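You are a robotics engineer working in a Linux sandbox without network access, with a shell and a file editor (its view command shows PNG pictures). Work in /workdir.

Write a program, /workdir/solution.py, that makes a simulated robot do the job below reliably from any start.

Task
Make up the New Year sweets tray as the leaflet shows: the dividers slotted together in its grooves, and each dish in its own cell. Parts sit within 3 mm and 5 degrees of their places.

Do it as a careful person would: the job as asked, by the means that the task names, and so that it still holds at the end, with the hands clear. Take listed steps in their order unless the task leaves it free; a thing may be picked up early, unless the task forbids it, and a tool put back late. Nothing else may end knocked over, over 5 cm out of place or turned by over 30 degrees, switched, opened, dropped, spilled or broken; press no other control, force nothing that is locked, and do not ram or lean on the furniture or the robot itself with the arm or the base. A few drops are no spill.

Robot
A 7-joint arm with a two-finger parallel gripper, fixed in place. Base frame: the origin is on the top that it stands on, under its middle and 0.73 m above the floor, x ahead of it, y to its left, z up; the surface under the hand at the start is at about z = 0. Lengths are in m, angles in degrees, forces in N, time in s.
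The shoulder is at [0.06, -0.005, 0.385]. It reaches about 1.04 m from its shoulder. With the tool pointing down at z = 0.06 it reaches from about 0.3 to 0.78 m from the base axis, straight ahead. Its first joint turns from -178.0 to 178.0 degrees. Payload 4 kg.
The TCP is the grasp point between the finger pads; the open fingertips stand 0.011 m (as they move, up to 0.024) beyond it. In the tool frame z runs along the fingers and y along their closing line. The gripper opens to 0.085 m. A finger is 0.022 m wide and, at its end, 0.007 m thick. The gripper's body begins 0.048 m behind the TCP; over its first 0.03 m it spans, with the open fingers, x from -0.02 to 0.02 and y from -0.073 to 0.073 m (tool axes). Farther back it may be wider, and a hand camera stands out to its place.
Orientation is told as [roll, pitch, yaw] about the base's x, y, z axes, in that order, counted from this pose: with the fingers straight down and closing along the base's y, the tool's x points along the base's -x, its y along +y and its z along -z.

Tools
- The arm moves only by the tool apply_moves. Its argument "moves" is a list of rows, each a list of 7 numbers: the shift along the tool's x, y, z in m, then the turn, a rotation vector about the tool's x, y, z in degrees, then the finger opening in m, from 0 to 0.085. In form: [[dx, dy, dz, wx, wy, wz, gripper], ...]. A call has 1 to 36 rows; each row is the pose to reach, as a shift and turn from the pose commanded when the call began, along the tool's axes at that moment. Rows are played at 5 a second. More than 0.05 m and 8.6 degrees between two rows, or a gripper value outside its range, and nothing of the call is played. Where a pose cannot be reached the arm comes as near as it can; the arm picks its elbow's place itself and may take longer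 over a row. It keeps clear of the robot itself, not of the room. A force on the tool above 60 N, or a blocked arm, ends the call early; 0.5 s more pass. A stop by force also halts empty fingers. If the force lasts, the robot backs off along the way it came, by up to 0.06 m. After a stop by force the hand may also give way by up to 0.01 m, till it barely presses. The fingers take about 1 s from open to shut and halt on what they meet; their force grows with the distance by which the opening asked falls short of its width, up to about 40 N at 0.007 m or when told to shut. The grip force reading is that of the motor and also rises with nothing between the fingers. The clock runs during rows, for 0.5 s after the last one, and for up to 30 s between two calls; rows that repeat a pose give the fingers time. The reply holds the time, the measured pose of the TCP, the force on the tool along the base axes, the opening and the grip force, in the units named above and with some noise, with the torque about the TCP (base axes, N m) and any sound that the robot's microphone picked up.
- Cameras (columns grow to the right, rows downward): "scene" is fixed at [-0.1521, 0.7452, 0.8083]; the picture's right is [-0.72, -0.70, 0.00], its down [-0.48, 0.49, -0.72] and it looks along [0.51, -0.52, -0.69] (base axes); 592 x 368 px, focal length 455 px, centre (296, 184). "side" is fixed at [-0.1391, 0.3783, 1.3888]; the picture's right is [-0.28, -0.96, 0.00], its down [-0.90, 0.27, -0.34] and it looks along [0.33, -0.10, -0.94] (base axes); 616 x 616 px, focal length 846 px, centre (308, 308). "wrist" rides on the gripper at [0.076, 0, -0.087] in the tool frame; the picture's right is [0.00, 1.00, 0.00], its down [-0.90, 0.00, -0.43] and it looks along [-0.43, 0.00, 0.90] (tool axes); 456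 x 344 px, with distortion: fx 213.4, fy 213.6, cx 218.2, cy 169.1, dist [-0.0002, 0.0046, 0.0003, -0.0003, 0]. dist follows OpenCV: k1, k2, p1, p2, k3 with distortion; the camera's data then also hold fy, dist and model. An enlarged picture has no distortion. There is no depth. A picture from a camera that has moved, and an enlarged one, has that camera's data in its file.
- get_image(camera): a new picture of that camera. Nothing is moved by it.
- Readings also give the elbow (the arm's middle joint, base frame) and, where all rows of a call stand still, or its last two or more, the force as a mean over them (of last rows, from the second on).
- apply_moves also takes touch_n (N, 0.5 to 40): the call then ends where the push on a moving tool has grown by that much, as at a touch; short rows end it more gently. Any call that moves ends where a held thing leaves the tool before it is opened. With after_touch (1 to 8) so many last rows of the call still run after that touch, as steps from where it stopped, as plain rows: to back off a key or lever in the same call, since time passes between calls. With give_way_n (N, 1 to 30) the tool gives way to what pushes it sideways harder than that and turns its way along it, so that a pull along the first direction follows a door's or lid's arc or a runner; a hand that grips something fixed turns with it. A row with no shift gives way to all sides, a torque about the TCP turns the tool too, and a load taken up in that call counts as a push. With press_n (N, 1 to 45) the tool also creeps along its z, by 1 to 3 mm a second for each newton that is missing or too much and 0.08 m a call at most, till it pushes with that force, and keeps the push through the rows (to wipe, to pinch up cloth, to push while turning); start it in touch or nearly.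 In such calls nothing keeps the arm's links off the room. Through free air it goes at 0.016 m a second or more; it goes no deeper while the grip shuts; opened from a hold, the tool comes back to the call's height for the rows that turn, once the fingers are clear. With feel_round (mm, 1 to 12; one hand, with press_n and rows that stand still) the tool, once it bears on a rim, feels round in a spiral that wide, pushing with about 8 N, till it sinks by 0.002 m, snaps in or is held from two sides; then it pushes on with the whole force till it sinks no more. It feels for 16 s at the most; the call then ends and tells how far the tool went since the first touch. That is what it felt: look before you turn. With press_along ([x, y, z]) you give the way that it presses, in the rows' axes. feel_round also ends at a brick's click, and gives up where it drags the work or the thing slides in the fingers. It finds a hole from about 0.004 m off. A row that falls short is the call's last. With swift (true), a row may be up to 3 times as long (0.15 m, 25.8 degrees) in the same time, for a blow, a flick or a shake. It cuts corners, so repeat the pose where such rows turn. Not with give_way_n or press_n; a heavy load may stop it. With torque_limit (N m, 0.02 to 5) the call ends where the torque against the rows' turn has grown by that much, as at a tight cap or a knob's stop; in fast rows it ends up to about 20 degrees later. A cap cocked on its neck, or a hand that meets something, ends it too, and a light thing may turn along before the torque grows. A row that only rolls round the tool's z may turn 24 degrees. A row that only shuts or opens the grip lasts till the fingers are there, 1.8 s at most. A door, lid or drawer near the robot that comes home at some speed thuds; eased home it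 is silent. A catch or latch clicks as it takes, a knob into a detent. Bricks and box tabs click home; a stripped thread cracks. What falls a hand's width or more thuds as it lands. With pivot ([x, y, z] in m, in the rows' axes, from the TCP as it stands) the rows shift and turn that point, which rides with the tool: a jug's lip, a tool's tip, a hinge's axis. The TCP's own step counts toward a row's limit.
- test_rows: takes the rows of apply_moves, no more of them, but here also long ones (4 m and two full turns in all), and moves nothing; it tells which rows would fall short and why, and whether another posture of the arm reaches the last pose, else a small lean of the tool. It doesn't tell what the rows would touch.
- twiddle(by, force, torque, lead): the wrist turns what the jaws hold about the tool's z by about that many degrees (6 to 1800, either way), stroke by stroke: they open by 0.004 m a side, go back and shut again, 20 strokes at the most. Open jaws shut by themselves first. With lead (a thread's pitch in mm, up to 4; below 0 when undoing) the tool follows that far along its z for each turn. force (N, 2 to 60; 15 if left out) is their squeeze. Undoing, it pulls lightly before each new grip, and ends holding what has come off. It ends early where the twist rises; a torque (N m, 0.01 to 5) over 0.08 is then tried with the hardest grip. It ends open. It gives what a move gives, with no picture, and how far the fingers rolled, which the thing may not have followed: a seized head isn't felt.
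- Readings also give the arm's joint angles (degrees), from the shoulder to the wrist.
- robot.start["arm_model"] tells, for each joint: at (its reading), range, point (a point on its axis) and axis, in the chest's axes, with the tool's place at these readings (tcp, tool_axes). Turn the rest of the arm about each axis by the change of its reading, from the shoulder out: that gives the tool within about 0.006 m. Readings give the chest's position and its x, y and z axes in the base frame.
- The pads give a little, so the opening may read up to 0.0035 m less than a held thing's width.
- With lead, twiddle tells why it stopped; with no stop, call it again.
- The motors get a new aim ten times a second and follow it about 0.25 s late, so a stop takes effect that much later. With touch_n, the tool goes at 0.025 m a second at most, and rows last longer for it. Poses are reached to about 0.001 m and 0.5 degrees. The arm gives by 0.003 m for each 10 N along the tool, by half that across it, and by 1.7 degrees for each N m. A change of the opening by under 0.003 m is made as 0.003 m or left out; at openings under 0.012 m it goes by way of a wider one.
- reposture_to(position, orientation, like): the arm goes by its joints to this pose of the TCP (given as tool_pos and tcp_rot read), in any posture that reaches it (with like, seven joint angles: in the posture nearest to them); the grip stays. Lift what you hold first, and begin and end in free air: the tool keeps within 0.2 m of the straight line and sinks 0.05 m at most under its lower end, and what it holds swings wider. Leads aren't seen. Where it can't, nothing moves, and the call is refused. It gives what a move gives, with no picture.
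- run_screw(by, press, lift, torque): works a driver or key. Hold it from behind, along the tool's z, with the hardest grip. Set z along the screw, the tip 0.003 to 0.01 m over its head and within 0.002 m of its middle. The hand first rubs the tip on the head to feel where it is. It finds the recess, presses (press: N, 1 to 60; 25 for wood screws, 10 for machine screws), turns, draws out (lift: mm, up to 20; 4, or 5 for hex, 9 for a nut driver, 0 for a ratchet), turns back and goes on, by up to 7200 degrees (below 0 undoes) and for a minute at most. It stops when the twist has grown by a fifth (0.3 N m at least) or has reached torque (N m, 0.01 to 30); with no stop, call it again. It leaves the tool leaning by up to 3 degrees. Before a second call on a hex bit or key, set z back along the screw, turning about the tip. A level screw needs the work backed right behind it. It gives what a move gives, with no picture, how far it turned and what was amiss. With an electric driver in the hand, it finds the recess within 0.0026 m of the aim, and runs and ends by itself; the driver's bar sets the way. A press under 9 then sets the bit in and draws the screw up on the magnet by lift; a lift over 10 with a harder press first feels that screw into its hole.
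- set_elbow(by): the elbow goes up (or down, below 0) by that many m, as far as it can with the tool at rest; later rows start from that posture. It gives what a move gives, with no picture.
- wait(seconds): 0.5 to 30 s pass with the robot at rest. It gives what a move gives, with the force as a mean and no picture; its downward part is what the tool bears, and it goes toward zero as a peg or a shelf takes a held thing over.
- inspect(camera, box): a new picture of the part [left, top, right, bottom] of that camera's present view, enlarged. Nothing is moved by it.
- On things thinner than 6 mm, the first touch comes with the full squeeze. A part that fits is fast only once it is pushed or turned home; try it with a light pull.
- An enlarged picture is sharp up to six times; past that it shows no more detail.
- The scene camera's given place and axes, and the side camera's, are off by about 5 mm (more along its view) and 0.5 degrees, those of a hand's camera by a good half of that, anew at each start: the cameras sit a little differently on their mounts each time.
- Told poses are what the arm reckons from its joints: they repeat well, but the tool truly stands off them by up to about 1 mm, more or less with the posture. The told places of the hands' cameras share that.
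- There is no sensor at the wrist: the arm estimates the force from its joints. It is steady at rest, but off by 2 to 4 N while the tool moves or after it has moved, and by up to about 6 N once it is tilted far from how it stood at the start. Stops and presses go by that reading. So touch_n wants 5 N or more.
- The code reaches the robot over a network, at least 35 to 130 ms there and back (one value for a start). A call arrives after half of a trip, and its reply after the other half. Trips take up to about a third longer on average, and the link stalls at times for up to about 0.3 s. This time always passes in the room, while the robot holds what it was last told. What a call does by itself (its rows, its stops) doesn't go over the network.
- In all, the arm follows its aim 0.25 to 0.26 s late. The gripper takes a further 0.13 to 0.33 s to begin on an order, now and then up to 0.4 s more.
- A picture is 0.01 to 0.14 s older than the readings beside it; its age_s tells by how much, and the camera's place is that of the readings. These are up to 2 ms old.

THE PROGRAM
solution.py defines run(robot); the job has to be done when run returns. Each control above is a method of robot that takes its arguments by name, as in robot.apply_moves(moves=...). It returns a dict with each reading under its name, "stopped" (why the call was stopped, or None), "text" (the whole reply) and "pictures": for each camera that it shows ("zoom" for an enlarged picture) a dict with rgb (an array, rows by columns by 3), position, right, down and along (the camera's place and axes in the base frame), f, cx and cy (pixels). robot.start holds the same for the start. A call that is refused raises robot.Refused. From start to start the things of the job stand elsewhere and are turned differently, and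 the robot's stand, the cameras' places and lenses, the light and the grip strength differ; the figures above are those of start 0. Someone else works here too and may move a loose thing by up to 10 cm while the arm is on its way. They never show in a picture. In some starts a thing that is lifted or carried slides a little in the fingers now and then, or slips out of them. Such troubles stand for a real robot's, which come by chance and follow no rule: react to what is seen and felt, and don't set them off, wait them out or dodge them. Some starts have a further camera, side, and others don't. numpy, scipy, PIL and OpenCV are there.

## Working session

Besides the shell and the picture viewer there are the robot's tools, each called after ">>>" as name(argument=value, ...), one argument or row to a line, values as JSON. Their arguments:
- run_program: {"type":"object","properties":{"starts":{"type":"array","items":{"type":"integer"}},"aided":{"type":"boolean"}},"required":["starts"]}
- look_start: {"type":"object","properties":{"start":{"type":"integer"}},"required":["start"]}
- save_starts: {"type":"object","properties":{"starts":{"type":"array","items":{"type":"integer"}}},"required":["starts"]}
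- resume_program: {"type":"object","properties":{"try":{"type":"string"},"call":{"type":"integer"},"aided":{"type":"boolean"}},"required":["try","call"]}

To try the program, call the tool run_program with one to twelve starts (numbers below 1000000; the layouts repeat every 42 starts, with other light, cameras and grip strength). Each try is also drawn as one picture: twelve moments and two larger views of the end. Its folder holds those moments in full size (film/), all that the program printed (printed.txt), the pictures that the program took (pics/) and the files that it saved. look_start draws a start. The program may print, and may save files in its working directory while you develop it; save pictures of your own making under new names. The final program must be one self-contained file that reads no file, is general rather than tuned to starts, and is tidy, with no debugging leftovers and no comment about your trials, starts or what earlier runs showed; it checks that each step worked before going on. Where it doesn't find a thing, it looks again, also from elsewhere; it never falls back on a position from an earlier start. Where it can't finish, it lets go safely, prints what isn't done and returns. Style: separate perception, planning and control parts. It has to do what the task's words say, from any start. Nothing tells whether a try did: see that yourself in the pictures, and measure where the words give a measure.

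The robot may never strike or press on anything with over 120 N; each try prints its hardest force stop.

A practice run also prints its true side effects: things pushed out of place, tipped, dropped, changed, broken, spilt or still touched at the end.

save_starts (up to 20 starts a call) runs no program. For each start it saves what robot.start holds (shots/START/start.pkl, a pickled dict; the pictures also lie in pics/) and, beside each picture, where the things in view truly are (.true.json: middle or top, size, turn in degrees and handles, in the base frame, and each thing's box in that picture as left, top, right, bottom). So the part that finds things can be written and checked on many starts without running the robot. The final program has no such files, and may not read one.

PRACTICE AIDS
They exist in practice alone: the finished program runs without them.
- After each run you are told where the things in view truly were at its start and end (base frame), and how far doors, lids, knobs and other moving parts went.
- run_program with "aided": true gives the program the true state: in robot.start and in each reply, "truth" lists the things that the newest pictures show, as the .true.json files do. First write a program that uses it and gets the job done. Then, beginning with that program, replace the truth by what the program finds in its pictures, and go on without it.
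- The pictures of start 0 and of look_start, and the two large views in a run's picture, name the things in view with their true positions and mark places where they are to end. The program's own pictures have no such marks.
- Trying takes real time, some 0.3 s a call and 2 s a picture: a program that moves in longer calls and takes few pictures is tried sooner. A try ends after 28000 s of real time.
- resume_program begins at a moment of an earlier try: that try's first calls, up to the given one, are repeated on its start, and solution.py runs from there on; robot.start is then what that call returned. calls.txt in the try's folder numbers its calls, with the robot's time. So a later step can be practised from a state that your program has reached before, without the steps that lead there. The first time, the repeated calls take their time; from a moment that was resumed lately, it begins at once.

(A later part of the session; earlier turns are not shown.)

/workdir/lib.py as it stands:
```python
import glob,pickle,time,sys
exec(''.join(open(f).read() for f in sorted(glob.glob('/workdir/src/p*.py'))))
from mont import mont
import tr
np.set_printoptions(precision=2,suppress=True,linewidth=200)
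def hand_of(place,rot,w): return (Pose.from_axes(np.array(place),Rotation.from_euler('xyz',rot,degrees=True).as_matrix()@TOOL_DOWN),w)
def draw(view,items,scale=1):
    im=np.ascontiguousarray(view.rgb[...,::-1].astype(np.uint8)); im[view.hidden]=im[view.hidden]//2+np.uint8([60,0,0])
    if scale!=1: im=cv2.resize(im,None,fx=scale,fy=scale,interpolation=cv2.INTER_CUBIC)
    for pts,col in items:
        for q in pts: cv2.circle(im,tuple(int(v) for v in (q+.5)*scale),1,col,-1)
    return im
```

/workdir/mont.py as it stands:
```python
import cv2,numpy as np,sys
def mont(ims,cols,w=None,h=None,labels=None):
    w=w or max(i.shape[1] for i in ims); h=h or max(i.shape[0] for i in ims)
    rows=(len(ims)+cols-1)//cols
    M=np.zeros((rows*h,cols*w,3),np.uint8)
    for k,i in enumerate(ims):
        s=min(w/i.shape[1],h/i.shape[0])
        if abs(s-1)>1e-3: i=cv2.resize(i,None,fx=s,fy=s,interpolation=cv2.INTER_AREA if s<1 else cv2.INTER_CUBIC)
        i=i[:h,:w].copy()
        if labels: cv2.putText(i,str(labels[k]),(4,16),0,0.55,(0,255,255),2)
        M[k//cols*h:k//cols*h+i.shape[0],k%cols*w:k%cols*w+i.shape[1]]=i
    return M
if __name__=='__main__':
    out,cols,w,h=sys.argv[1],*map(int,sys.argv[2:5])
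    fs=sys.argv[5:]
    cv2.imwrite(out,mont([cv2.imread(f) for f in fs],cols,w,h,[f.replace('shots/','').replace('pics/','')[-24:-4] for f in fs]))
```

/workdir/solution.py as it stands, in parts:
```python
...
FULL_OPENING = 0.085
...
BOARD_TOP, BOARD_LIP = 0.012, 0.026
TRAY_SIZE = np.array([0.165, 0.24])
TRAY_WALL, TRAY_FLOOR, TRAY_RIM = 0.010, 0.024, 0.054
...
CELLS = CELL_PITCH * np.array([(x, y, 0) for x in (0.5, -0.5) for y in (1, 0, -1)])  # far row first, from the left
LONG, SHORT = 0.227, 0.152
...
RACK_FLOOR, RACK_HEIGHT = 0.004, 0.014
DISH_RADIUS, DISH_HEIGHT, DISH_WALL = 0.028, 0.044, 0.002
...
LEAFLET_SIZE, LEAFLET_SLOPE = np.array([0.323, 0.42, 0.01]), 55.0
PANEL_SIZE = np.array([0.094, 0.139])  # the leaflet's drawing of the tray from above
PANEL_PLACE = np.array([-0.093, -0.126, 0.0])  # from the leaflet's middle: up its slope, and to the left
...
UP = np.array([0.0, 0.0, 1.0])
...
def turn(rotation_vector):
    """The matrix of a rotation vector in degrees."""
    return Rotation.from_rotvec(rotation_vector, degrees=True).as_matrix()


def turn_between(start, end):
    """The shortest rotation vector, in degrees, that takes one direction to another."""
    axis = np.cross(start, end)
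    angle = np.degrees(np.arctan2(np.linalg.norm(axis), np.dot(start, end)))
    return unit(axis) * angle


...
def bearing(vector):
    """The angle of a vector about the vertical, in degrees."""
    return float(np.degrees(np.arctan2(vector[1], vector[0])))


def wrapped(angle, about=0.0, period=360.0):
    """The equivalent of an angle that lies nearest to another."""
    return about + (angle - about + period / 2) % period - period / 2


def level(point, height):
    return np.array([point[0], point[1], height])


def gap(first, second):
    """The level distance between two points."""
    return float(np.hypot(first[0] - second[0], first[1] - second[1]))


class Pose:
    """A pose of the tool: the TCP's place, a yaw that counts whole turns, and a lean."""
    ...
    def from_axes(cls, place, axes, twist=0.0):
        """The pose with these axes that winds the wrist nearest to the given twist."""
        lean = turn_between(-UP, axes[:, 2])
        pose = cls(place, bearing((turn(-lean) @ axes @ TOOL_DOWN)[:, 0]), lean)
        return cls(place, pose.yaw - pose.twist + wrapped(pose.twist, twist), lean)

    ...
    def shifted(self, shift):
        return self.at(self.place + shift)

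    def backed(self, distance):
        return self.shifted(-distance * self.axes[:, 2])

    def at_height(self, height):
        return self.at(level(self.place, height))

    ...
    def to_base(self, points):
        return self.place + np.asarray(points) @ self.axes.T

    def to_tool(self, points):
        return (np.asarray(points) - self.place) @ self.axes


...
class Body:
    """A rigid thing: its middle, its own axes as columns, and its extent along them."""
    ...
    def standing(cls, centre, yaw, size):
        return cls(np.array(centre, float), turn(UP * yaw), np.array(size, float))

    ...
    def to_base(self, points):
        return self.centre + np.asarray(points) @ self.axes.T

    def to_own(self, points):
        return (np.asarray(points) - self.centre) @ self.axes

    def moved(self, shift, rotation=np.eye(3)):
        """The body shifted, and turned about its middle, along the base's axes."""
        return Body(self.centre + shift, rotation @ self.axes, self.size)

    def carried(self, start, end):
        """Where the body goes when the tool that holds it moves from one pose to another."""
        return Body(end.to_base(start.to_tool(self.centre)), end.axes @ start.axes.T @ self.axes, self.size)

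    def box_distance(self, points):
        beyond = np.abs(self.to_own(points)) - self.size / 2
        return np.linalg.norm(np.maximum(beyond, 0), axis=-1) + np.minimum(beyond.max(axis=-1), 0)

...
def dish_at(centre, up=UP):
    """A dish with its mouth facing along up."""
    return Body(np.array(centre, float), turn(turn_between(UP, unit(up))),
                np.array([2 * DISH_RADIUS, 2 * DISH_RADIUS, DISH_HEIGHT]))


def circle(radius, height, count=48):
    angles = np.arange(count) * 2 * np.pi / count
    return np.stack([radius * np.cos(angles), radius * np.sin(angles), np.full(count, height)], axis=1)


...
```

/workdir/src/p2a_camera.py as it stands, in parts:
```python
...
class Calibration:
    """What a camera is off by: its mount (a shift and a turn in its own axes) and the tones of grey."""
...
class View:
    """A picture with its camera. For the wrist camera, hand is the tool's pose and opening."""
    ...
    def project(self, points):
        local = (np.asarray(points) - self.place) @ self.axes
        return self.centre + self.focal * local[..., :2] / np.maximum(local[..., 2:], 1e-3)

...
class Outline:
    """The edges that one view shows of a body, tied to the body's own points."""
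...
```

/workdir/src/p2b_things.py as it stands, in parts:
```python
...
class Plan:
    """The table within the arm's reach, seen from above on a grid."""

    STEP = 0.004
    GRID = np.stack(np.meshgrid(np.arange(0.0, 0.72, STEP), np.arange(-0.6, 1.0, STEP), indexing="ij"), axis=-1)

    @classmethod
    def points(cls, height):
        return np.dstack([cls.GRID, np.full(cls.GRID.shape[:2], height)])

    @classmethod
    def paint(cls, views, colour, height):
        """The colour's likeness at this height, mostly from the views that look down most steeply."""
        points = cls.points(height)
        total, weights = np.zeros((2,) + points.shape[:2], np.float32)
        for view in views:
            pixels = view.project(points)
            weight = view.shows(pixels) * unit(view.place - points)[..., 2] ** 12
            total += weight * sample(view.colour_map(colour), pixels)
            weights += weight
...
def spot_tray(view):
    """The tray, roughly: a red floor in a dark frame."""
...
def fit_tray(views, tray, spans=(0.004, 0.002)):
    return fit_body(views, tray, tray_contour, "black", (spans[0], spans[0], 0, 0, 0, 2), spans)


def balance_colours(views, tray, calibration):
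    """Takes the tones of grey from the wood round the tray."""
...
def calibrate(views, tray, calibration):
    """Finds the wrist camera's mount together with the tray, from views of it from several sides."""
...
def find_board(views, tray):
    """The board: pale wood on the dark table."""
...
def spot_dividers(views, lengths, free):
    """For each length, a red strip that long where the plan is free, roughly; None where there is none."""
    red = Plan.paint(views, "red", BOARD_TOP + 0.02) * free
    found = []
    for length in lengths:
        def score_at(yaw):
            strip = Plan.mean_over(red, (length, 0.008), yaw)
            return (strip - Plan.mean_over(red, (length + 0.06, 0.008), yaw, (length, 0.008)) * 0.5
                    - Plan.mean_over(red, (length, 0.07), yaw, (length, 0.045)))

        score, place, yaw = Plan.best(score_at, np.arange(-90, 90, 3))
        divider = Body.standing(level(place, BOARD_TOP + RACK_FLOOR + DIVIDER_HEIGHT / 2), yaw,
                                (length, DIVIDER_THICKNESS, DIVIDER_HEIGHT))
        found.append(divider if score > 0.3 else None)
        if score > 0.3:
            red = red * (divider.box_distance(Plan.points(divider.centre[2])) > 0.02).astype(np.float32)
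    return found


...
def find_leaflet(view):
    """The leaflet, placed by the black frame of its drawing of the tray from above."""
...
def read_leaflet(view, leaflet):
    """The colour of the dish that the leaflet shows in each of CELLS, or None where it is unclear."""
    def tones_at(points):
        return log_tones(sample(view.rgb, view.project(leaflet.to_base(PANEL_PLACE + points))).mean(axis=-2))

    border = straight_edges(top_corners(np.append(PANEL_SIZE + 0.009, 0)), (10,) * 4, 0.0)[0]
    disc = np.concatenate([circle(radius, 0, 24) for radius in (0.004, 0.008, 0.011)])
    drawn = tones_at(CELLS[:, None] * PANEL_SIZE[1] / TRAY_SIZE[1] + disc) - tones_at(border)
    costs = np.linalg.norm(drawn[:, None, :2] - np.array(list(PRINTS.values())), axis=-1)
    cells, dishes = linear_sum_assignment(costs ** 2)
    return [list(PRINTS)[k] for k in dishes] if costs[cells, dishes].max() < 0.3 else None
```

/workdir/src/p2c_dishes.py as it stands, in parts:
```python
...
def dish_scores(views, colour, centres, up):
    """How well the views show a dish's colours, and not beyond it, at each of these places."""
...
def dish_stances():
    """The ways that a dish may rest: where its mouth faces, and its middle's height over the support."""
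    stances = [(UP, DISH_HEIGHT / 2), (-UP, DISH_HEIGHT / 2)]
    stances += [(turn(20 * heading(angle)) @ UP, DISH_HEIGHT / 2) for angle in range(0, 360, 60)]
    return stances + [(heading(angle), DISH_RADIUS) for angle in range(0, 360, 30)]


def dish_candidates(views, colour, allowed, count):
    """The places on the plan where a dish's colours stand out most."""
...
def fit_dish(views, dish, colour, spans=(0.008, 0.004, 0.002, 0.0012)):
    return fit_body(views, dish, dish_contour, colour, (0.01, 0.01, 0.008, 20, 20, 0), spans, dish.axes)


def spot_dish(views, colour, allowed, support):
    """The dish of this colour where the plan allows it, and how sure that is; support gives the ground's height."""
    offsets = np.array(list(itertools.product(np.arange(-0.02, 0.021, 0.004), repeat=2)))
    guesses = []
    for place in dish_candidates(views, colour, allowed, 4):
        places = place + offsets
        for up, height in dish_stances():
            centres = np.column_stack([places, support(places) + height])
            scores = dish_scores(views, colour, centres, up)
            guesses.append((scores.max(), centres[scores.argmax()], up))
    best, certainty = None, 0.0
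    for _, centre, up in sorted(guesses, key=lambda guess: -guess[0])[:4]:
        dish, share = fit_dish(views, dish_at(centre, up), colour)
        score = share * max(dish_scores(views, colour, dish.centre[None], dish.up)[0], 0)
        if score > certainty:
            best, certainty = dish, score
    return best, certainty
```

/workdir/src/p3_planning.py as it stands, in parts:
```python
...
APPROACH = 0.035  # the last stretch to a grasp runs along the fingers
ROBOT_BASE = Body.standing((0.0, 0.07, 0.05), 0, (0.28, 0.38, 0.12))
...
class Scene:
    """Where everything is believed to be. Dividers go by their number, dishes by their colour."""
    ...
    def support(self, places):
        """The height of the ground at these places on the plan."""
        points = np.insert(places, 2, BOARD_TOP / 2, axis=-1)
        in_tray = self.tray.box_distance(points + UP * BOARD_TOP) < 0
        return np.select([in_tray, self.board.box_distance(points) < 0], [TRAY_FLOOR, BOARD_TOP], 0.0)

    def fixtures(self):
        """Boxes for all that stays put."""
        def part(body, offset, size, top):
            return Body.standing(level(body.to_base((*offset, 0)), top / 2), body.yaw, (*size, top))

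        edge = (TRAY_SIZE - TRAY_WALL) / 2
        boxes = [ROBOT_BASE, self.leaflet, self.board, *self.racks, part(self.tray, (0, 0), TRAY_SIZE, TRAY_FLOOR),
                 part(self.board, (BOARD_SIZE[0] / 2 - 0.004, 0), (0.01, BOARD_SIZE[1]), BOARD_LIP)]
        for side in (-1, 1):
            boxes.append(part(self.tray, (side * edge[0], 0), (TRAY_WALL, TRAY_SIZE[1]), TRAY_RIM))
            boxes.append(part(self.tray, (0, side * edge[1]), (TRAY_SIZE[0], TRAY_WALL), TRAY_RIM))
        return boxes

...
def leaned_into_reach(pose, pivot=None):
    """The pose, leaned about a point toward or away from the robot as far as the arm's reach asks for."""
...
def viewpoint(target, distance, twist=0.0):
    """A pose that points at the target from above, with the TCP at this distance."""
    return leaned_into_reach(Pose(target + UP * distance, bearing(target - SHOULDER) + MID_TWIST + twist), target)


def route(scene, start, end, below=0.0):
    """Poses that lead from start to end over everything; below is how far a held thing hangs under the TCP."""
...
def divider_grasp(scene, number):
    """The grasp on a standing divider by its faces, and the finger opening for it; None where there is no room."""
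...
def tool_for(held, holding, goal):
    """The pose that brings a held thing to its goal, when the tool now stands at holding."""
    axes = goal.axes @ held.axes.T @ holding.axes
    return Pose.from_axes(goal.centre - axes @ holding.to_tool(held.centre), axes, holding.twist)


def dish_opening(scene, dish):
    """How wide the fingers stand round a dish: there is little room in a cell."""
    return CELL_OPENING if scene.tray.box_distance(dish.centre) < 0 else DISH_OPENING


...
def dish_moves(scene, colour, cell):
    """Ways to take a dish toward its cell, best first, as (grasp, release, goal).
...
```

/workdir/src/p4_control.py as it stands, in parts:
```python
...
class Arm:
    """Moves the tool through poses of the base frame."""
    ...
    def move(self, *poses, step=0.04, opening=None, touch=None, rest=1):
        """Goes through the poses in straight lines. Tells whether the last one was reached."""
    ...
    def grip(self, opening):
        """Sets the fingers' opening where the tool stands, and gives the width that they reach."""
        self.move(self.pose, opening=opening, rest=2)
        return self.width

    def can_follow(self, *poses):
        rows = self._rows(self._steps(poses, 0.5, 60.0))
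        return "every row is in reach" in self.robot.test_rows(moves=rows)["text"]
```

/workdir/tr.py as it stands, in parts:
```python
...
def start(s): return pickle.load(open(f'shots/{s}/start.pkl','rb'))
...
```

```bash
cd /workdir && cat >> src/p4_control.py <<'EOF'
class Eyes:
    """Takes pictures with the wrist camera."""

    def __init__(self, robot, arm):
        self.robot, self.arm = robot, arm
        self.calibration = Calibration()
        self.first_picture, self.first_pose = robot.start["pictures"]["wrist"], arm.pose

    def look(self, points=None):
        """The present view, enlarged on these points if any are given."""
        lens, pose = View(self.first_picture, self.calibration), self.arm.pose
        scale, middle = 1.0, lens.size / 2
        if points is not None:
            pixels = np.clip(lens.project(self.first_pose.to_base(pose.to_tool(points))), 0, lens.size)
            scale = np.clip(np.max(np.ptp(pixels, axis=0) / lens.size), 0.2, 1.0)
            middle = (pixels.min(axis=0) + pixels.max(axis=0)) / 2
        corner = np.clip(middle - scale * lens.size / 2, 0, (1 - scale) * lens.size)
        box = [int(value) for value in (*corner, *(corner + scale * lens.size))]
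        picture = self.robot.inspect(camera="wrist", box=box)["pictures"]["zoom"]
        return View(picture, self.calibration, (pose, self.arm.width))

    def look_at(self, body, margin):
        corners = np.array(list(itertools.product((-1, 1), repeat=3))) * (body.size / 2 + margin)
        return self.look(body.to_base(corners))


EOF
cat > src/p5_job.py <<'EOF'
# ----------------------------------------------------------------------------
# The job
# ----------------------------------------------------------------------------

class Setback(Exception):
    """A step didn't work out."""


def require(condition, trouble):
    if not condition:
        raise Setback(trouble)


class Job:
    """The steps of the job, each checked before the next one."""

    def __init__(self, robot):
        self.robot = robot
        self.arm = Arm(robot)
        self.eyes = Eyes(robot, self.arm)
        self.scene = Scene()
        self.arrangement = None

    def travel(self, pose, below=0.0, opening=None):
        require(self.arm.move(*route(self.scene, self.arm.pose, pose, below), opening=opening), "the way was blocked")

    # Getting to know the table

    def find_tray(self):
        """Finds the tray and, by it, how the wrist camera sits and sees."""
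        pictures = self.robot.start["pictures"]
        guesses = (spot_tray(View(pictures[name], Calibration())) for name in ("scene", "side", "wrist")
                   if name in pictures)
        tray = next(guess for guess in guesses if guess)
        views = []
        for yaw in (0, -90, -180, -270):
            pose = Pose(level(tray.centre, 0.22), tray.yaw + yaw)
            self.travel(pose.shifted(-0.025 * pose.axes[:, 0] * (yaw % 180 == 0)))
            views.append(self.eyes.look())
            if len(views) == 1:
                balance_colours(views, tray, self.eyes.calibration)
                tray = spot_tray(views[0])
        balance_colours(views, tray, self.eyes.calibration)
        self.scene.tray = calibrate(views, tray, self.eyes.calibration)

    def study_leaflet(self):
        tray = self.scene.tray
        for across in (-0.1, -0.2, 0.0, -0.3, 0.1):
            pose = Pose(level(tray.to_base((0.085, across, 0)), 0.22), tray.yaw, -25 * tray.axes[:, 1])
            self.travel(Pose.from_axes(pose.place, pose.axes, 30))
            view = self.eyes.look()
            self.scene.leaflet = find_leaflet(view)
            if self.scene.leaflet:
                close = self.eyes.look(self.scene.leaflet.to_base(PANEL_PLACE + circle(0.09, 0)))
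                self.scene.leaflet = find_leaflet(close) or self.scene.leaflet
                self.arrangement = read_leaflet(close, self.scene.leaflet)
                if self.arrangement:
                    return
        raise Setback("the leaflet could not be read")

    def survey(self):
        """Looks over the whole board."""
        scene, views = self.scene, []
        for across in (0.42, 0.2, -0.05, -0.3):
            target = level(scene.tray.to_base((0.05, across, 0)), BOARD_TOP)
            pose = viewpoint(target, 0.25)
            self.travel(Pose(pose.place, scene.tray.yaw - 180, pose.lean))
            views.append(self.eyes.look())
        scene.board = scene.board or find_board(views, scene.tray)
        free = scene.workspace() & (scene.tray.box_distance(Plan.points(TRAY_FLOOR)) > 0.015)
        dividers = spot_dividers(views, (LONG, SHORT, SHORT), free)
        dividers[1:] = sorted(dividers[1:], key=lambda divider: gap(divider.centre, scene.tray.centre))
        for number, divider in enumerate(dividers):
            scene.things[number] = divider
            scene.racks.append(Body.standing(level(divider.centre, BOARD_TOP + RACK_HEIGHT / 2), divider.yaw,
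                                             (0.75 * divider.size[0], 0.05, RACK_HEIGHT)))
        scene.things.update(spot_dishes(views, {colour: scene.workspace() for colour in SWEETS}, scene.support))

    # Dividers

    def measure_held_divider(self, number, held):
        view = self.eyes.look()
        self.eyes.look(held.to_base([[0.05, -0.01, 0.015], [0.12, 0.01, 0.015]]))
        self.eyes.look(held.to_base([[-0.05, -0.01, 0.015], [-0.12, 0.01, 0.015]]))
        held, share = fit_body([view], held, divider_contour, "red", (0.004, 0.002, 0, 0, 0, 1), (0.003, 0.001),
                               held.axes)
        return held, view

    def seat_divider(self, number):
        scene, arm = self.scene, self.arm
        grasp, opening = divider_grasp(scene, number)
        self.travel(grasp.at_height(0.15), opening=opening)
        divider, share = fit_body([self.eyes.look()], scene.things[number], divider_contour, "red",
                                  (0.01, 0.01, 0, 0, 0, 3), (0.012, 0.004, 0.002))
        require(share > 0.5, "divider not seen")
        scene.things[number] = divider
        grasp, opening = divider_grasp(scene, number)
        arm.move(grasp.backed(APPROACH), opening=opening)
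        require(arm.move(grasp, step=0.005, touch=10), "blocked")
        require(0.003 < arm.grip(0.0) < 0.007, "no divider in the fingers")
        holding = arm.pose
        require(arm.move(holding.at_height(0.11), step=0.015), "lift failed")
        held, _ = self.measure_held_divider(number, divider.carried(holding, arm.pose))
        holding = arm.pose
        slot = scene.slot(number)
        slot = slot.moved(0, turn(UP * (wrapped(slot.yaw, held.yaw, 180) - slot.yaw)))
        self.travel(tool_for(held, holding, slot).at_height(0.16), below=0.04)
        held, holding = held.carried(holding, arm.pose), arm.pose
        _, view = self.measure_held_divider(number, held)
        scene.tray, share = fit_tray([view], scene.tray)
        slot = scene.slot(number)
        slot = slot.moved(0, turn(UP * (wrapped(slot.yaw, held.yaw, 180) - slot.yaw)))
        goal = tool_for(held, holding, slot)
        arm.move(goal.shifted(UP * 0.055), step=0.015)
        fit_tray([self.eyes.look()], scene.tray)
        arm.move(goal.shifted(UP * 0.034), step=0.005)
        arm.move(goal.shifted(UP * -0.002), step=0.003, touch=7)
        require(arm.pose.place[2] < goal.place[2] + 0.012, "caught")
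        if arm.pose.place[2] > goal.place[2] + 0.001:
            arm.move(goal.shifted(UP * -0.003), step=0.002, touch=12)
        arm.grip(0.016)
        arm.move(arm.pose.at_height(0.16))
        scene.things[number] = slot
        self.eyes.look()

    # Dishes

    def locate_dish(self, colour):
        scene = self.scene
        dish, wide, close = scene.things[colour], [], []
        for twist in sorted((-65, 65), key=lambda twist: abs(twist - self.arm.pose.twist)):
            self.travel(viewpoint(dish.centre, 0.11, twist), opening=FULL_OPENING)
            wide.append(self.eyes.look())
            close.append(self.eyes.look_at(dish, 0.012))
        found = spot_dishes(close, {colour: Plan.near(dish.centre, 0.03)}, scene.support)
        require(found, "dish not seen")
        scene.things.update(found)

    def move_dish(self, colour, cell):
        scene, arm = self.scene, self.arm
        dish = scene.things[colour]
        for grasp, release, goal in dish_moves(scene, colour, cell):
            way = route(scene, arm.pose, grasp.backed(APPROACH)) + [grasp]
            if arm.can_follow(*way, *route(scene, grasp, release)):
                break
        else:
            raise Setback("no grasp")
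        self.travel(grasp.backed(APPROACH), opening=dish_opening(scene, dish))
        seen, share = fit_body([self.eyes.look_at(dish, 0.008)], dish, dish_contour, colour,
                               (0.005, 0.005, 0, 0, 0, 0), (0.004, 0.002, 0.001))
        require(share > 0.3, "dish has moved")
        require(arm.move(grasp.shifted(seen.centre - dish.centre), step=0.005, touch=10), "blocked")
        require(0.052 < arm.grip(0.046) < 0.06, "no dish in the fingers")
        held, holding = seen, arm.pose
        below = 0.055
        require(arm.move(leaned_into_reach(holding.shifted(UP * 0.05)), step=0.015), "lift failed")
        for target in (arm.pose, release.shifted(UP * 0.055)):
            if target.place[2] > 0 and gap(target.place, arm.pose.place) > 0.01:
                self.travel(target, below)
            held, holding = held.carried(holding, arm.pose), arm.pose
            held, share = fit_body([self.eyes.look_at(held, 0.008)], held, dish_contour, colour,
                                   (0.005, 0.002, 0.005, 0, 5, 0), (0.004, 0.002, 0.001), holding.axes)
        if scene.tray.box_distance(goal.centre) < 0:
            scene.tray, _ = fit_tray([self.eyes.look()], scene.tray)
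            goal = scene.cell(cell)
        planned = held.carried(holding, release)
        release = tool_for(planned, release, Body(goal.centre, turn(turn_between(planned.up, goal.up)) @ planned.axes, goal.size))
        arm.move(release.shifted(UP * 0.036), step=0.01)
        arm.move(release.shifted(UP * -0.0015), step=0.003, touch=7)
        require(arm.pose.place[2] < release.place[2] + 0.005, "caught")
        arm.grip(dish_opening(scene, goal))
        arm.move(arm.pose.backed(APPROACH), step=0.01)
        scene.things[colour] = goal

    def place_dish(self, colour, cell):
        for _ in range(5):
            self.locate_dish(colour)
            dish = self.scene.things[colour]
            if gap(dish.centre, self.scene.cell(cell).centre) < 0.005:
                return
            self.move_dish(colour, cell)

    def work(self):
        self.find_tray()
        self.study_leaflet()
        self.survey()
        for number in range(3):
            self.seat_divider(number)
        for cell, colour in enumerate(self.arrangement):
            self.place_dish(colour, cell)


def run(robot):
    try:
        Job(robot).work()
    except Setback as trouble:
        print("Not done:", trouble)
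EOF
python3 - <<'EOF'
s=open('src/p2c_dishes.py').read()
old=s[s.index('def spot_dish('):]
new='''def settled(views, dish, colour, support):
    """A fitted dish, set square on the ground where it all but stands or lies on it."""
    ground = float(support(dish.centre[:2]))
    if dish.tilt < 9 and abs(dish.centre[2] - ground - DISH_HEIGHT / 2) < 0.006:
        dish, spin = dish_at(level(dish.centre, ground + DISH_HEIGHT / 2)), 0
    elif abs(dish.tilt - 90) < 9 and abs(dish.centre[2] - ground - DISH_RADIUS) < 0.006:
        dish, spin = dish_at(level(dish.centre, ground + DISH_RADIUS), level(dish.up, 0)), 5
    else:
        return dish
    return fit_body(views, dish, dish_contour, colour, (0.004, 0.004, 0, 0, 0, spin), (0.003, 0.0015))[0]


def dish_findings(views, colour, allowed, support):
    """Dishes of this colour that the views may show where the plan allows, as (certainty, dish)."""
    offsets = np.array(list(itertools.product(np.arange(-0.02, 0.021, 0.004), repeat=2)))
    for place in dish_candidates(views, colour, allowed, 3):
        places, guesses = place + offsets, []
        for up, height in dish_stances():
            centres = np.column_stack([places, support(places) + height])
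            scores = dish_scores(views, colour, centres, up)
            guesses.append((scores.max(), dish_at(centres[scores.argmax()], up)))
        for score, guess in guesses[:1] + sorted(guesses[1:], key=lambda guess: -guess[0])[:2]:
            if score > 0.1:
                dish, share = fit_dish(views, guess, colour)
                yield share * dish_scores(views, colour, dish.centre[None], dish.up)[0], dish


def spot_dishes(views, allowed, support):
    """The dishes that the views show, by colour; allowed tells for each colour where on the plan to look."""
    findings = [(certainty, colour, dish) for colour in allowed
                for certainty, dish in dish_findings(views, colour, allowed[colour], support) if certainty > 0.1]
    dishes = {}
    for _, colour, dish in sorted(findings, key=lambda finding: -finding[0]):
        if colour not in dishes and all(gap(dish.centre, other.centre) > 0.04 for other in dishes.values()):
            dishes[colour] = dish
    return {colour: settled(views, dish, colour, support) for colour, dish in dishes.items()}


'''
open('src/p2c_dishes.py','w').write(s.replace(old,new))
s=open('src/p2b_things.py').read()
s=s.replace('''    @classmethod
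    def paint(''','''    @classmethod
    def near(cls, point, distance):
        return np.linalg.norm(cls.GRID - point[:2], axis=-1) < distance

    @classmethod
    def paint(''')
s=s.replace("red = Plan.paint(views, \"red\", BOARD_TOP + 0.02) * free","red = Plan.paint(views, \"red\", BOARD_TOP + 0.02) * free.astype(np.float32)")
s=s.replace('''    drawn = tones_at(CELLS[:, None] * PANEL_SIZE[1] / TRAY_SIZE[1] + disc) - tones_at(border)
''','''    drawn = tones_at(CELLS[:, None] * PANEL_SIZE[1] / TRAY_SIZE[1] + disc) - tones_at(border)
''')
open('src/p2b_things.py','w').write(s)
s=open('src/p3_planning.py').read()
s=s.replace('''    def fixtures(self):''','''    def workspace(self):
        """Where on the plan a loose thing may be."""
        points = Plan.points(BOARD_TOP / 2)
        behind = np.abs(self.leaflet.to_own(points)[..., 1]) < LEAFLET_SIZE[1] / 2 + 0.02
        behind &= self.leaflet.to_own(points)[..., 2] < 0
        return (self.board.box_distance(points) < 0.14) & (ROBOT_BASE.box_distance(points) > 0) & ~behind

    def fixtures(self):''')
open('src/p3_planning.py','w').write(s)
EOF
cat > dev.py <<'EOF'


# ---------------- dev wrapper (not part of the final program) ----------------
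import pickle as _pk, time as _tm, builtins as _bi, traceback as _tb, sys as _sys
_log=[None]; _rec=[None]; _fits=[]
def LOG(*a):
    if _log[0]: _bi.print(*a,file=_log[0],flush=True)
def _mm(v): return '['+' '.join('%.1f'%(x*1e3) for x in v)+']'
def _short(t): return f"{t['name'].split()[0][:5]}{np.round(np.array(t['centre'])*1e3).astype(int).tolist()}y{t['yaw']:.0f}".replace(' ','')+(f"t{t['tilt']}" if t['tilt'] else '')
class _Rec:
    def __init__(s,r):
        s._r=r; s.start=r.start; s.Refused=r.Refused; s.n=0; s.calls=[('start',{},r.start)]; s.seen={}; s.truth=r.start.get('truth')
        s._diff(r.start)
    def _diff(s,o):
        out=[]
        for t in o.get('truth') or []:
            k=_short(t); old=s.seen.setdefault(t['name'],[])
            if k not in old[-2 if 'short' in t['name'] else -1:]: old.append(k); out.append(k)
        if o.get('truth'): s.truth=o['truth']
        return ' '.join(out)
    def __getattr__(s,name):
        def call(**k):
            s.n+=1
            try: o=getattr(s._r,name)(**k)
            except Exception as e:
                LOG(f'#{s.n}',name,'REFUSED',e); raise
            s.calls.append((name,k,o))
            if 'tool_pos' in o and name!='inspect':
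                extra=[l for l in o['text'].split('\n') if l.split(':')[0] not in('time','tool_pos','tcp_rot','wrist_force','mean force','wrist_torque','grip_width','gripper_force','joint angles','elbow','chest position','chest axes',"joints allow a turn about the tool's z of")]
                LOG(f"#{s.n} t{o['time']:.0f} n{len(k.get('moves',[]))}{'T' if 'touch_n' in k else ''}",_mm(o['tool_pos']),str(o['tcp_rot']).replace(' ',''),'F'+str(np.round(o['wrist_force']).astype(int).tolist()).replace(' ',''),'w%.1f/%.0f'%(o['grip_width']*1e3,o['gripper_force']),o['stopped'] or '',*extra,s._diff(o))
            else: LOG(f'#{s.n}',name[:4],o['text'][:150] if name=='test_rows' else '',s._diff(o))
            return o
        return call
def _vs(b):
    T=[t for t in (_rec[0].truth or []) if abs(max(t['size'])-max(b.size))<.004] if _rec[0] else []
    if not T: return ''
    t=min(T,key=lambda t:np.linalg.norm(b.centre-t['centre']))
    return 'err'+_mm(b.centre-t['centre'])+' true y%.0f t%s'%(t['yaw'],t['tilt'])
def _body(b): return 'None' if b is None else _mm(b.centre)+' y%.2f t%.1f@%.0f '%(b.yaw,b.tilt,bearing(b.up))+_vs(b)
_fit_body=fit_body
def fit_body(views,body,contour,colour,freedom,spans,frame=np.eye(3)):
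    b,sh=_fit_body(views,body,contour,colour,freedom,spans,frame)
    who=_sys._getframe(1).f_code.co_name
    if who not in('fit_dish','settled'):
        LOG('   fit',who,colour if isinstance(colour,str) else '','share %.2f'%sh,'d'+_mm((b.centre-body.centre)@frame),_body(b))
        _fits.append((who,[getattr(v,'call',None) for v in views],body,colour if isinstance(colour,str) else None,freedom,spans,frame,b,sh))
    return b,sh
_spot_dishes=spot_dishes
def spot_dishes(views,allowed,support):
    r=_spot_dishes(views,allowed,support)
    for c in allowed: LOG('   spot',c,_body(r.get(c)))
    _fits.append(('spot',[getattr(v,'call',None) for v in views],dict(r)))
    return r
_look=Eyes.look
def _look2(self,points=None):
    v=_look(self,points); v.call=_rec[0].n; _rec[0].calls[-1][2]['hand']=(v.hand[0].place,v.hand[0].yaw,v.hand[0].lean,v.hand[1]); _rec[0].cal=self.calibration; return v
Eyes.look=_look2
def _wrap(name):
    f=getattr(Job,name)
    def g(self,*a,**k):
        LOG('>>',name,*[x for x in a if isinstance(x,(int,str))]); return f(self,*a,**k)
    setattr(Job,name,g)
for _n in [n for n in vars(Job) if n[0]!='_' and n not in('travel',) and callable(getattr(Job,n))]: _wrap(_n)
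_si=Setback.__init__
def _si2(self,*a): LOG('!! SETBACK',*a); Exception.__init__(self,*a)
Setback.__init__=_si2
_run=run
def _plain(x):
    if isinstance(x,Body): return ('Body',x.centre,x.axes,x.size)
    if isinstance(x,dict): return {k:_plain(v) for k,v in x.items()}
    if isinstance(x,(list,tuple)): return [_plain(v) for v in x]
    return x
def run(robot):
    _log[0]=open('log.txt','w'); rec=_rec[0]=_Rec(robot); t0=_tm.time(); c0=_tm.process_time(); del _fits[:]
    try: _run(rec)
    except Exception:
        LOG(_tb.format_exc()); raise
    finally:
        LOG('real %.0f cpu %.0f'%(_tm.time()-t0,_tm.process_time()-c0))
        for _,_,o in rec.calls:
            for p in o.get('pictures',{}).values(): p['rgb']=cv2.imencode('.png',p['rgb'])[1]
        cal=rec.__dict__.get('cal')
        _pk.dump(dict(calls=rec.calls,fits=_plain(_fits),cal=cal and (cal.mount,cal.grey)),open('calls.pkl','wb'))
EOF
cat > build.sh <<'EOF'
#!/bin/sh
cd /workdir
if [ "$1" = final ]; then cat src/p*.py > solution.py; else cat src/p*.py dev.py > solution.py; fi
python3 -m py_compile solution.py && wc -l solution.py
EOF
chmod +x build.sh; ./build.sh; df -h /workdir | tail -1
```

```text
1346 solution.py
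/dev/vda        252G  1.8G   80G   3% /
```

>>> run_program(
  starts=[3],
  aided=true,
)

```text
start 3: the program crashed; ended at 35 s after 15 calls; force stops 0; side effects: none; picture: runs/014_start3/film.png
truly, at the start (base frame, m): long divider middle [0.44, 0.245, 0.031], turned -90.0 degrees; short divider middle [0.37, 0.025, 0.031], turned 0.0 degrees; short divider middle [0.37, -0.035, 0.031], turned 0.0 degrees; yellow sweets dish middle [0.43, 0.53, 0.034], turned -90.0 degrees; green sweets dish middle [0.357, -0.095, 0.034], turned -54.0 degrees; white sweets dish middle [0.34, 0.44, 0.034], turned -90.0 degrees; blue sweets dish middle [0.347, 0.65, 0.034], turned 80.0 degrees; pink sweets dish middle [0.416, 0.442, 0.034], turned 93.0 degrees; purple sweets dish middle [0.324, 0.547, 0.034], turned 6.0 degrees; sweets tray leaflet middle [0.593, 0.228, 0.133], turned -90.0 degrees; lacquer sweets tray middle [0.313, 0.245, 0.033], turned -90.0 degrees; sweets board middle [0.325, 0.245, 0.013], turned -90.0 degrees
truly, at the end (base frame, m): long divider middle [0.44, 0.245, 0.031], turned -90.0 degrees; short divider middle [0.37, 0.025, 0.031], turned 0.0 degrees; short divider middle [0.37, -0.035, 0.031], turned 0.0 degrees; yellow sweets dish middle [0.43, 0.53, 0.034], turned -90.0 degrees; green sweets dish middle [0.357, -0.095, 0.034], turned -54.0 degrees; white sweets dish middle [0.34, 0.44, 0.034], turned -90.0 degrees; blue sweets dish middle [0.347, 0.65, 0.034], turned 80.0 degrees; pink sweets dish middle [0.416, 0.442, 0.034], turned 93.0 degrees; purple sweets dish middle [0.324, 0.547, 0.034], turned 6.0 degrees; kumquat middle [0.26, 0.93, 0.105], turned -93.0 degrees; lime middle [0.18, 0.93, 0.111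], turned -80.0 degrees; sponge middle [0.2, 1.02, 0.106]
Traceback (most recent call last):
  File "solution.py", line 1338, in run
    try: _run(rec)
         ~~~~^^^^^
  File "solution.py", line 1261, in run
    Job(robot).work()
    ~~~~~~~~~~~~~~~^^
  File "solution.py", line 1324, in g
    LOG('>>',name,*[x for x in a if isinstance(x,(int,str))]); return f(self,*a,**k)
                                                                      ~^^^^^^^^^^^^^
  File "solution.py", line 1252, in work
    self.survey()
    ~~~~~~~~~~~^^
  File "solution.py", line 1324, in g
    LOG('>>',name,*[x for x in a if isinstance(x,(int,str))]); return f(self,*a,**k)
                                                                      ~^^^^^^^^^^^^^
  File "solution.py", line 1134, in survey
    views.append(self.eyes.look())
                 ~~~~~~~~~~~~~~^^
  File "solution.py", line 1319, in _look2
    v=_look(self,points); v.call=_rec[0].n; _rec[0].calls[-1][2]['hand']=(v.hand[0].place,v.hand[0].yaw,v.hand[0].lean,v.hand[1]); _rec[0].cal=self.calibration; return v
  File "solution.py", line 1059, in look
    picture = self.robot.inspect(camera="wrist", box=box)["pictures"]["zoom"]
              ~~~~~~~~~~~~~~~~~~^^^^^^^^^^^^^^^^^^^^^^^^^
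  File "solution.py", line 1294, in call
    else: LOG(f'#{s.n}',name[:4],o['text'][:150] if name=='test_rows' else '',s._diff(o))
                                                                              ~~~~~~~^^^
  File "solution.py", line 1280, in _diff
    k=_short(t); old=s.seen.setdefault(t['name'],[])
  File "solution.py", line 1272, in _short
    def _short(t): return f"{t['name'].split()[0][:5]}{np.round(np.array(t['centre'])*1e3).astype(int).tolist()}y{t['yaw']:.0f}".replace(' ','')+(f"t{t['tilt']}" if t['tilt'] else '')
                                                                                                                  ~^^^^^^^
KeyError: 'yaw'
```

```bash
cd /workdir && python3 - <<'EOF'
s=open('dev.py').read()
s=s.replace("""        for t in o.get('truth') or []:
""","""        if o.get('truth'): o['truth']=[dict(dict(yaw=0,tilt=0),**t) for t in o['truth'] if 'centre' in t and any(w in t['name'] for w in('dish','divider','tray','board'))]
        for t in o.get('truth') or []:
""")
open('dev.py','w').write(s)
EOF
./build.sh
```

```text
1347 solution.py
```

>>> run_program(
  starts=[3],
  aided=true,
)

```text
start 3: the program ran to its end; ended at 96 s after 58 calls; force stops 0; side effects: sweets short0 is still touched; picture: runs/015_start3/film.png
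truly, at the start (base frame, m): long divider middle [0.44, 0.245, 0.031], turned -90.0 degrees; short divider middle [0.37, 0.025, 0.031], turned 0.0 degrees; short divider middle [0.37, -0.035, 0.031], turned 0.0 degrees; yellow sweets dish middle [0.43, 0.53, 0.034], turned -90.0 degrees; green sweets dish middle [0.357, -0.095, 0.034], turned -54.0 degrees; white sweets dish middle [0.34, 0.44, 0.034], turned -90.0 degrees; blue sweets dish middle [0.347, 0.65, 0.034], turned 80.0 degrees; pink sweets dish middle [0.416, 0.442, 0.034], turned 93.0 degrees; purple sweets dish middle [0.324, 0.547, 0.034], turned 6.0 degrees; sweets tray leaflet middle [0.593, 0.228, 0.133], turned -90.0 degrees; lacquer sweets tray middle [0.313, 0.245, 0.033], turned -90.0 degrees; sweets board middle [0.325, 0.245, 0.013], turned -90.0 degrees
truly, at the end (base frame, m): long divider middle [0.313, 0.245, 0.039], turned -90.0 degrees; short divider middle [0.317, 0.283, 0.056], turned 0.0 degrees; short divider middle [0.37, -0.035, 0.031], turned 0.0 degrees; yellow sweets dish middle [0.43, 0.53, 0.034], turned -90.0 degrees; green sweets dish middle [0.357, -0.095, 0.034], turned -54.0 degrees; white sweets dish middle [0.34, 0.44, 0.034], turned -90.0 degrees; blue sweets dish middle [0.347, 0.65, 0.034], turned 80.0 degrees; pink sweets dish middle [0.416, 0.442, 0.034], turned 93.0 degrees; purple sweets dish middle [0.324, 0.547, 0.034], turned 6.0 degrees; lacquer sweets tray middle [0.313, 0.245, 0.033], turned -90.0 degrees; sweets board middle [0.325, 0.245, 0.013], turned -90.0 degrees; sweets tray leaflet middle [0.593, 0.228, 0.133], turned -90.0 degrees
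Not done: caught
```

```bash
cd /workdir && cut -c1-250 runs/015_start3/log.txt | head -120
```

```text
>> work
>> find_tray
#1 t3 n9 [333.1 252.1 219.8] [0.0,-0.3,0.0] F[0,-3,2] w85.2/0  
#2 insp  
#3 t8 n19 [308.0 243.6 220.4] [-0.3,-0.1,-90.0] F[0,0,2] w85.2/0  
#4 insp  
#5 t12 n19 [282.7 244.1 220.0] [-0.1,-0.2,-179.9] F[-1,-1,2] w85.2/0  
#6 insp  
#7 t17 n19 [308.0 244.0 220.2] [0.0,-0.1,89.9] F[-2,-1,1] w85.2/0  
#8 insp  
>> study_leaflet
#9 t22 n21 [353.5 195.7 220.6] [9.2,8.8,-133.9] F[0,0,0] w85.2/0  
#10 t27 n22 [398.0 147.4 219.8] [0.4,-25.0,0.1] F[-2,0,1] w85.2/0  
#11 insp  
#12 insp  
>> survey
#13 t32 n21 [364.0 502.2 247.8] [4.6,8.5,-127.9] F[-1,-1,1] w85.2/0  
#14 t35 n10 [348.0 643.4 260.1] [-5.5,2.5,-179.5] F[-1,-1,2] w85.2/0  
#15 insp  
#16 t37 n9 [360.9 446.7 262.2] [0.0,0.1,-179.8] F[-1,0,0] w85.2/0  
#17 insp  
#18 t40 n11 [363.2 197.4 262.7] [0.1,0.1,-179.8] F[0,-1,1] w85.2/0  
#19 insp  
#20 t43 n11 [366.0 -52.8 261.3] [0.1,0.1,-179.2] F[0,0,1] w85.2/0  
#21 insp  
   fit find_board wood share 0.67 d[1.3 -1.7 0.0] [325.3 246.3 6.0] y0.18 t0.0@0 err[0.3 1.3 -7.0] true y-90 t0
   spot yellow [426.1 530.7 37.8] y-1.23 t17.9@29 err[-3.9 0.7 3.8] true y-90 t0
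   spot green [358.0 -94.6 34.0] y0.00 t0.0@0 err[1.0 0.4 0.0] true y-54 t0
   spot white [338.0 441.8 34.0] y0.00 t0.0@0 err[-2.0 1.8 0.0] true y-90 t0
   spot blue [344.1 653.4 34.0] y0.00 t0.0@0 err[-2.9 3.4 0.0] true y80 t0
   spot pink [414.8 444.1 34.0] y0.00 t0.0@0 err[-1.2 2.1 0.0] true y93 t0
   spot purple [323.0 548.2 34.0] y0.00 t0.0@0 err[-1.0 1.2 0.0] true y6 t0
>> seat_divider 0
#22 t55 n18 [440.8 266.2 150.5] [-0.1,0.1,-90.3] F[-2,0,1] w29.9/0  
#23 insp  
   fit seat_divider red share 0.94 d[-0.5 1.3 0.0] [439.5 245.3 31.0] y-89.51 t0.0@0 err[-0.5 0.3 0.0] true y-90 t0
#24 t56 n3 [438.7 266.5 86.6] [-0.3,0.0,-89.4] F[-1,0,2] w29.9/0  
#25 t59 n8T [439.5 266.4 52.0] [0.1,0.1,-89.4] F[-1,-2,2] w29.9/0  
#26 t60 n3 [440.0 266.2 52.0] [0.2,0.1,-89.7] F[0,-2,2] w5.3/28  long[439,245,31]y-90
#27 t62 n5 [440.1 266.9 110.8] [0.1,0.1,-89.4] F[0,-1,0] w4.8/28  long[439,246,90]y-90
>> measure_held_divider 0
#28 insp  long[439,245,90]y-90
#29 insp  long[440,245,89]y-90
#30 insp  long[439,245,89]y-90
   fit measure_held_divider red share 1.00 d[0.5 -0.8 -0.0] [438.9 245.5 89.8] y-89.03 t0.1@1 err[-0.1 0.5 0.8] true y-90 t0
#31 t64 n7 [313.7 267.9 160.0] [0.2,0.3,-90.0] F[0,0,0] w4.8/28  long[313,246,139]y-90
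>> measure_held_divider 0
#32 insp  
#33 insp  
#34 insp  
   fit measure_held_divider red share 0.93 d[0.3 0.6 0.0] [312.9 246.4 138.9] y-89.32 t0.2@-90 err[-0.1 0.4 -0.1] true y-90 t0
   fit fit_tray black share 0.98 d[0.3 -0.5 0.0] [313.1 246.3 33.0] y0.45 t0.0@0 err[0.1 1.3 0.0] true y-90 t0
#35 t66 n5 [314.2 267.8 114.7] [0.3,-0.3,-89.9] F[-1,0,3] w4.8/28  long[314,246,94]y-90t1
#36 insp  
   fit fit_tray black share 0.96 d[-0.5 -0.0 0.0] [312.6 246.3 33.0] y0.47 t0.0@0 err[-0.4 1.3 0.0] true y-90 t0
#37 t68 n6 [314.8 267.8 94.1] [0.1,0.2,-89.9] F[0,-2,2] w4.8/29  long[314,246,73]y-90
#38 t72 n14T [314.1 267.5 59.8] [0.0,-0.3,-89.9] F[-3,-1,7] w4.8/28  long[313,246,39]y-90
#39 t74 n3 [314.1 267.4 59.8] [0.0,-0.3,-89.9] F[0,-1,2] w16.0/0  
#40 t75 n4 [314.4 266.5 158.4] [0.2,0.1,-89.9] F[-1,0,0] w16.0/0  
#41 insp  
>> seat_divider 1
#42 t80 n19 [351.8 28.3 149.4] [-0.1,0.0,179.9] F[-1,0,1] w29.9/0  
#43 insp  
   fit seat_divider red share 0.86 d[1.2 -2.4 0.0] [369.2 25.6 31.0] y0.42 t0.0@0 err[-0.8 0.6 0.0] true y0 t0
#44 t81 n3 [352.6 25.0 86.9] [0.1,-0.1,-179.5] F[-1,0,2] w29.9/0  
#45 t83 n8T [353.2 26.5 52.5] [0.0,0.0,-179.5] F[0,-1,2] w29.9/0  
#46 t85 n3 [353.4 25.7 52.3] [0.2,0.0,-179.7] F[0,-3,2] w5.3/29  short[370,26,31]y0t1
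#47 t87 n5 [354.1 26.2 109.9] [0.0,0.0,-179.5] F[0,-1,-1] w4.8/28  short[371,26,89]y0 short[370,-35,31]y0
>> measure_held_divider 1
#48 insp  
#49 insp  short[370,26,89]y0
#50 insp  
   fit measure_held_divider red share 1.00 d[-1.0 0.8 -0.0] [368.9 27.0 88.6] y0.92 t0.2@-90 err[-1.1 1.0 -0.4] true y0 t0
#51 t90 n11 [297.2 283.1 159.9] [0.0,-0.1,179.9] F[0,-4,1] w4.8/29  short[314,282,138]y0 short[370,-35,31]y0
>> measure_held_divider 1
#52 insp  
#53 insp  
#54 insp  
   fit measure_held_divider red share 0.97 d[0.5 -0.1 0.0] [312.4 283.6 138.6] y0.23 t0.2@-64 err[-1.6 1.6 0.6] true y0 t0
   fit fit_tray black share 0.96 d[-0.3 0.3 0.0] [312.8 246.6 33.0] y0.39 t0.0@0 err[-0.2 1.6 0.0] true y-90 t0
#55 t92 n4 [298.5 283.3 115.3] [0.5,0.1,180.0] F[0,-2,2] w4.8/29  short[316,282,94]y0t1
#56 insp  
   fit fit_tray black share 0.98 d[0.2 -0.3 0.0] [313.0 246.3 33.0] y0.44 t0.0@0 err[-0.0 1.3 0.0] true y-90 t0
#57 t94 n6 [297.6 283.2 94.6] [0.1,-0.1,180.0] F[0,-2,3] w4.8/28  short[315,282,73]y0 short[370,-35,31]y0
#58 t96 n14T [300.5 284.1 73.4] [0.0,0.6,179.7] F[1,0,1] w4.8/29 stopped in row 10: the force on the tool changed by as much as was asked; the commanded pose now lies on the row's line, as far along as the tool got stopped in row 10: the force on the
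!! SETBACK caught
real 122 cpu 9
```

```bash
cd /workdir && cat >> lib.py <<'EOF'
class Run:
    def __init__(s,name):
        s.dir=sorted(glob.glob(f'/workdir/runs/{name}*'))[0]; d=pickle.load(open(s.dir+'/calls.pkl','rb')); s.calls=d['calls']; s.cal=Calibration(*d['cal']) if d['cal'] else Calibration()
        def un(x):
            if isinstance(x,tuple) and x and isinstance(x[0],str) and x[0]=='Body': return Body(*x[1:])
            if isinstance(x,dict): return {k:un(v) for k,v in x.items()}
            if isinstance(x,list): return [un(v) for v in x]
            return x
        s.fits=un(d['fits'])
    def view(s,n):
        o=s.calls[n][2]; p=dict(o['pictures']['zoom']); p['rgb']=cv2.imdecode(p['rgb'],1); h=o['hand']
        v=View(p,s.cal,(Pose(*h[:3]),h[3])); v.call=n; return v
    def truth(s,n): return s.calls[n][2].get('truth') or []
def overlay(v,body,contour,colour,span=.001,scale=2):
    o=Outline(v,body,contour,span,colour)
    return draw(v,[(v.project(body.to_base(contour(body,body.to_own(v.place))[0])),(255,0,0)),(o.edges,(0,255,0))],scale)
EOF
python3 -c "
exec(open('lib.py').read())
R=Run('015')
N=[23,28,29,30,32,33,34,41,43,48,49,50,52,53,54,56]
cv2.imwrite('v/a.png',mont([R.view(n).rgb[...,::-1].astype(np.uint8) for n in N],4,480,365,N))
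print(R.cal)
"
```

```text
Calibration(mount=array([ 0.  ,  0.  , -0.01, -0.  ,  0.  , -0.01]), grey=array([0.02, 0.01, 5.18]))
```

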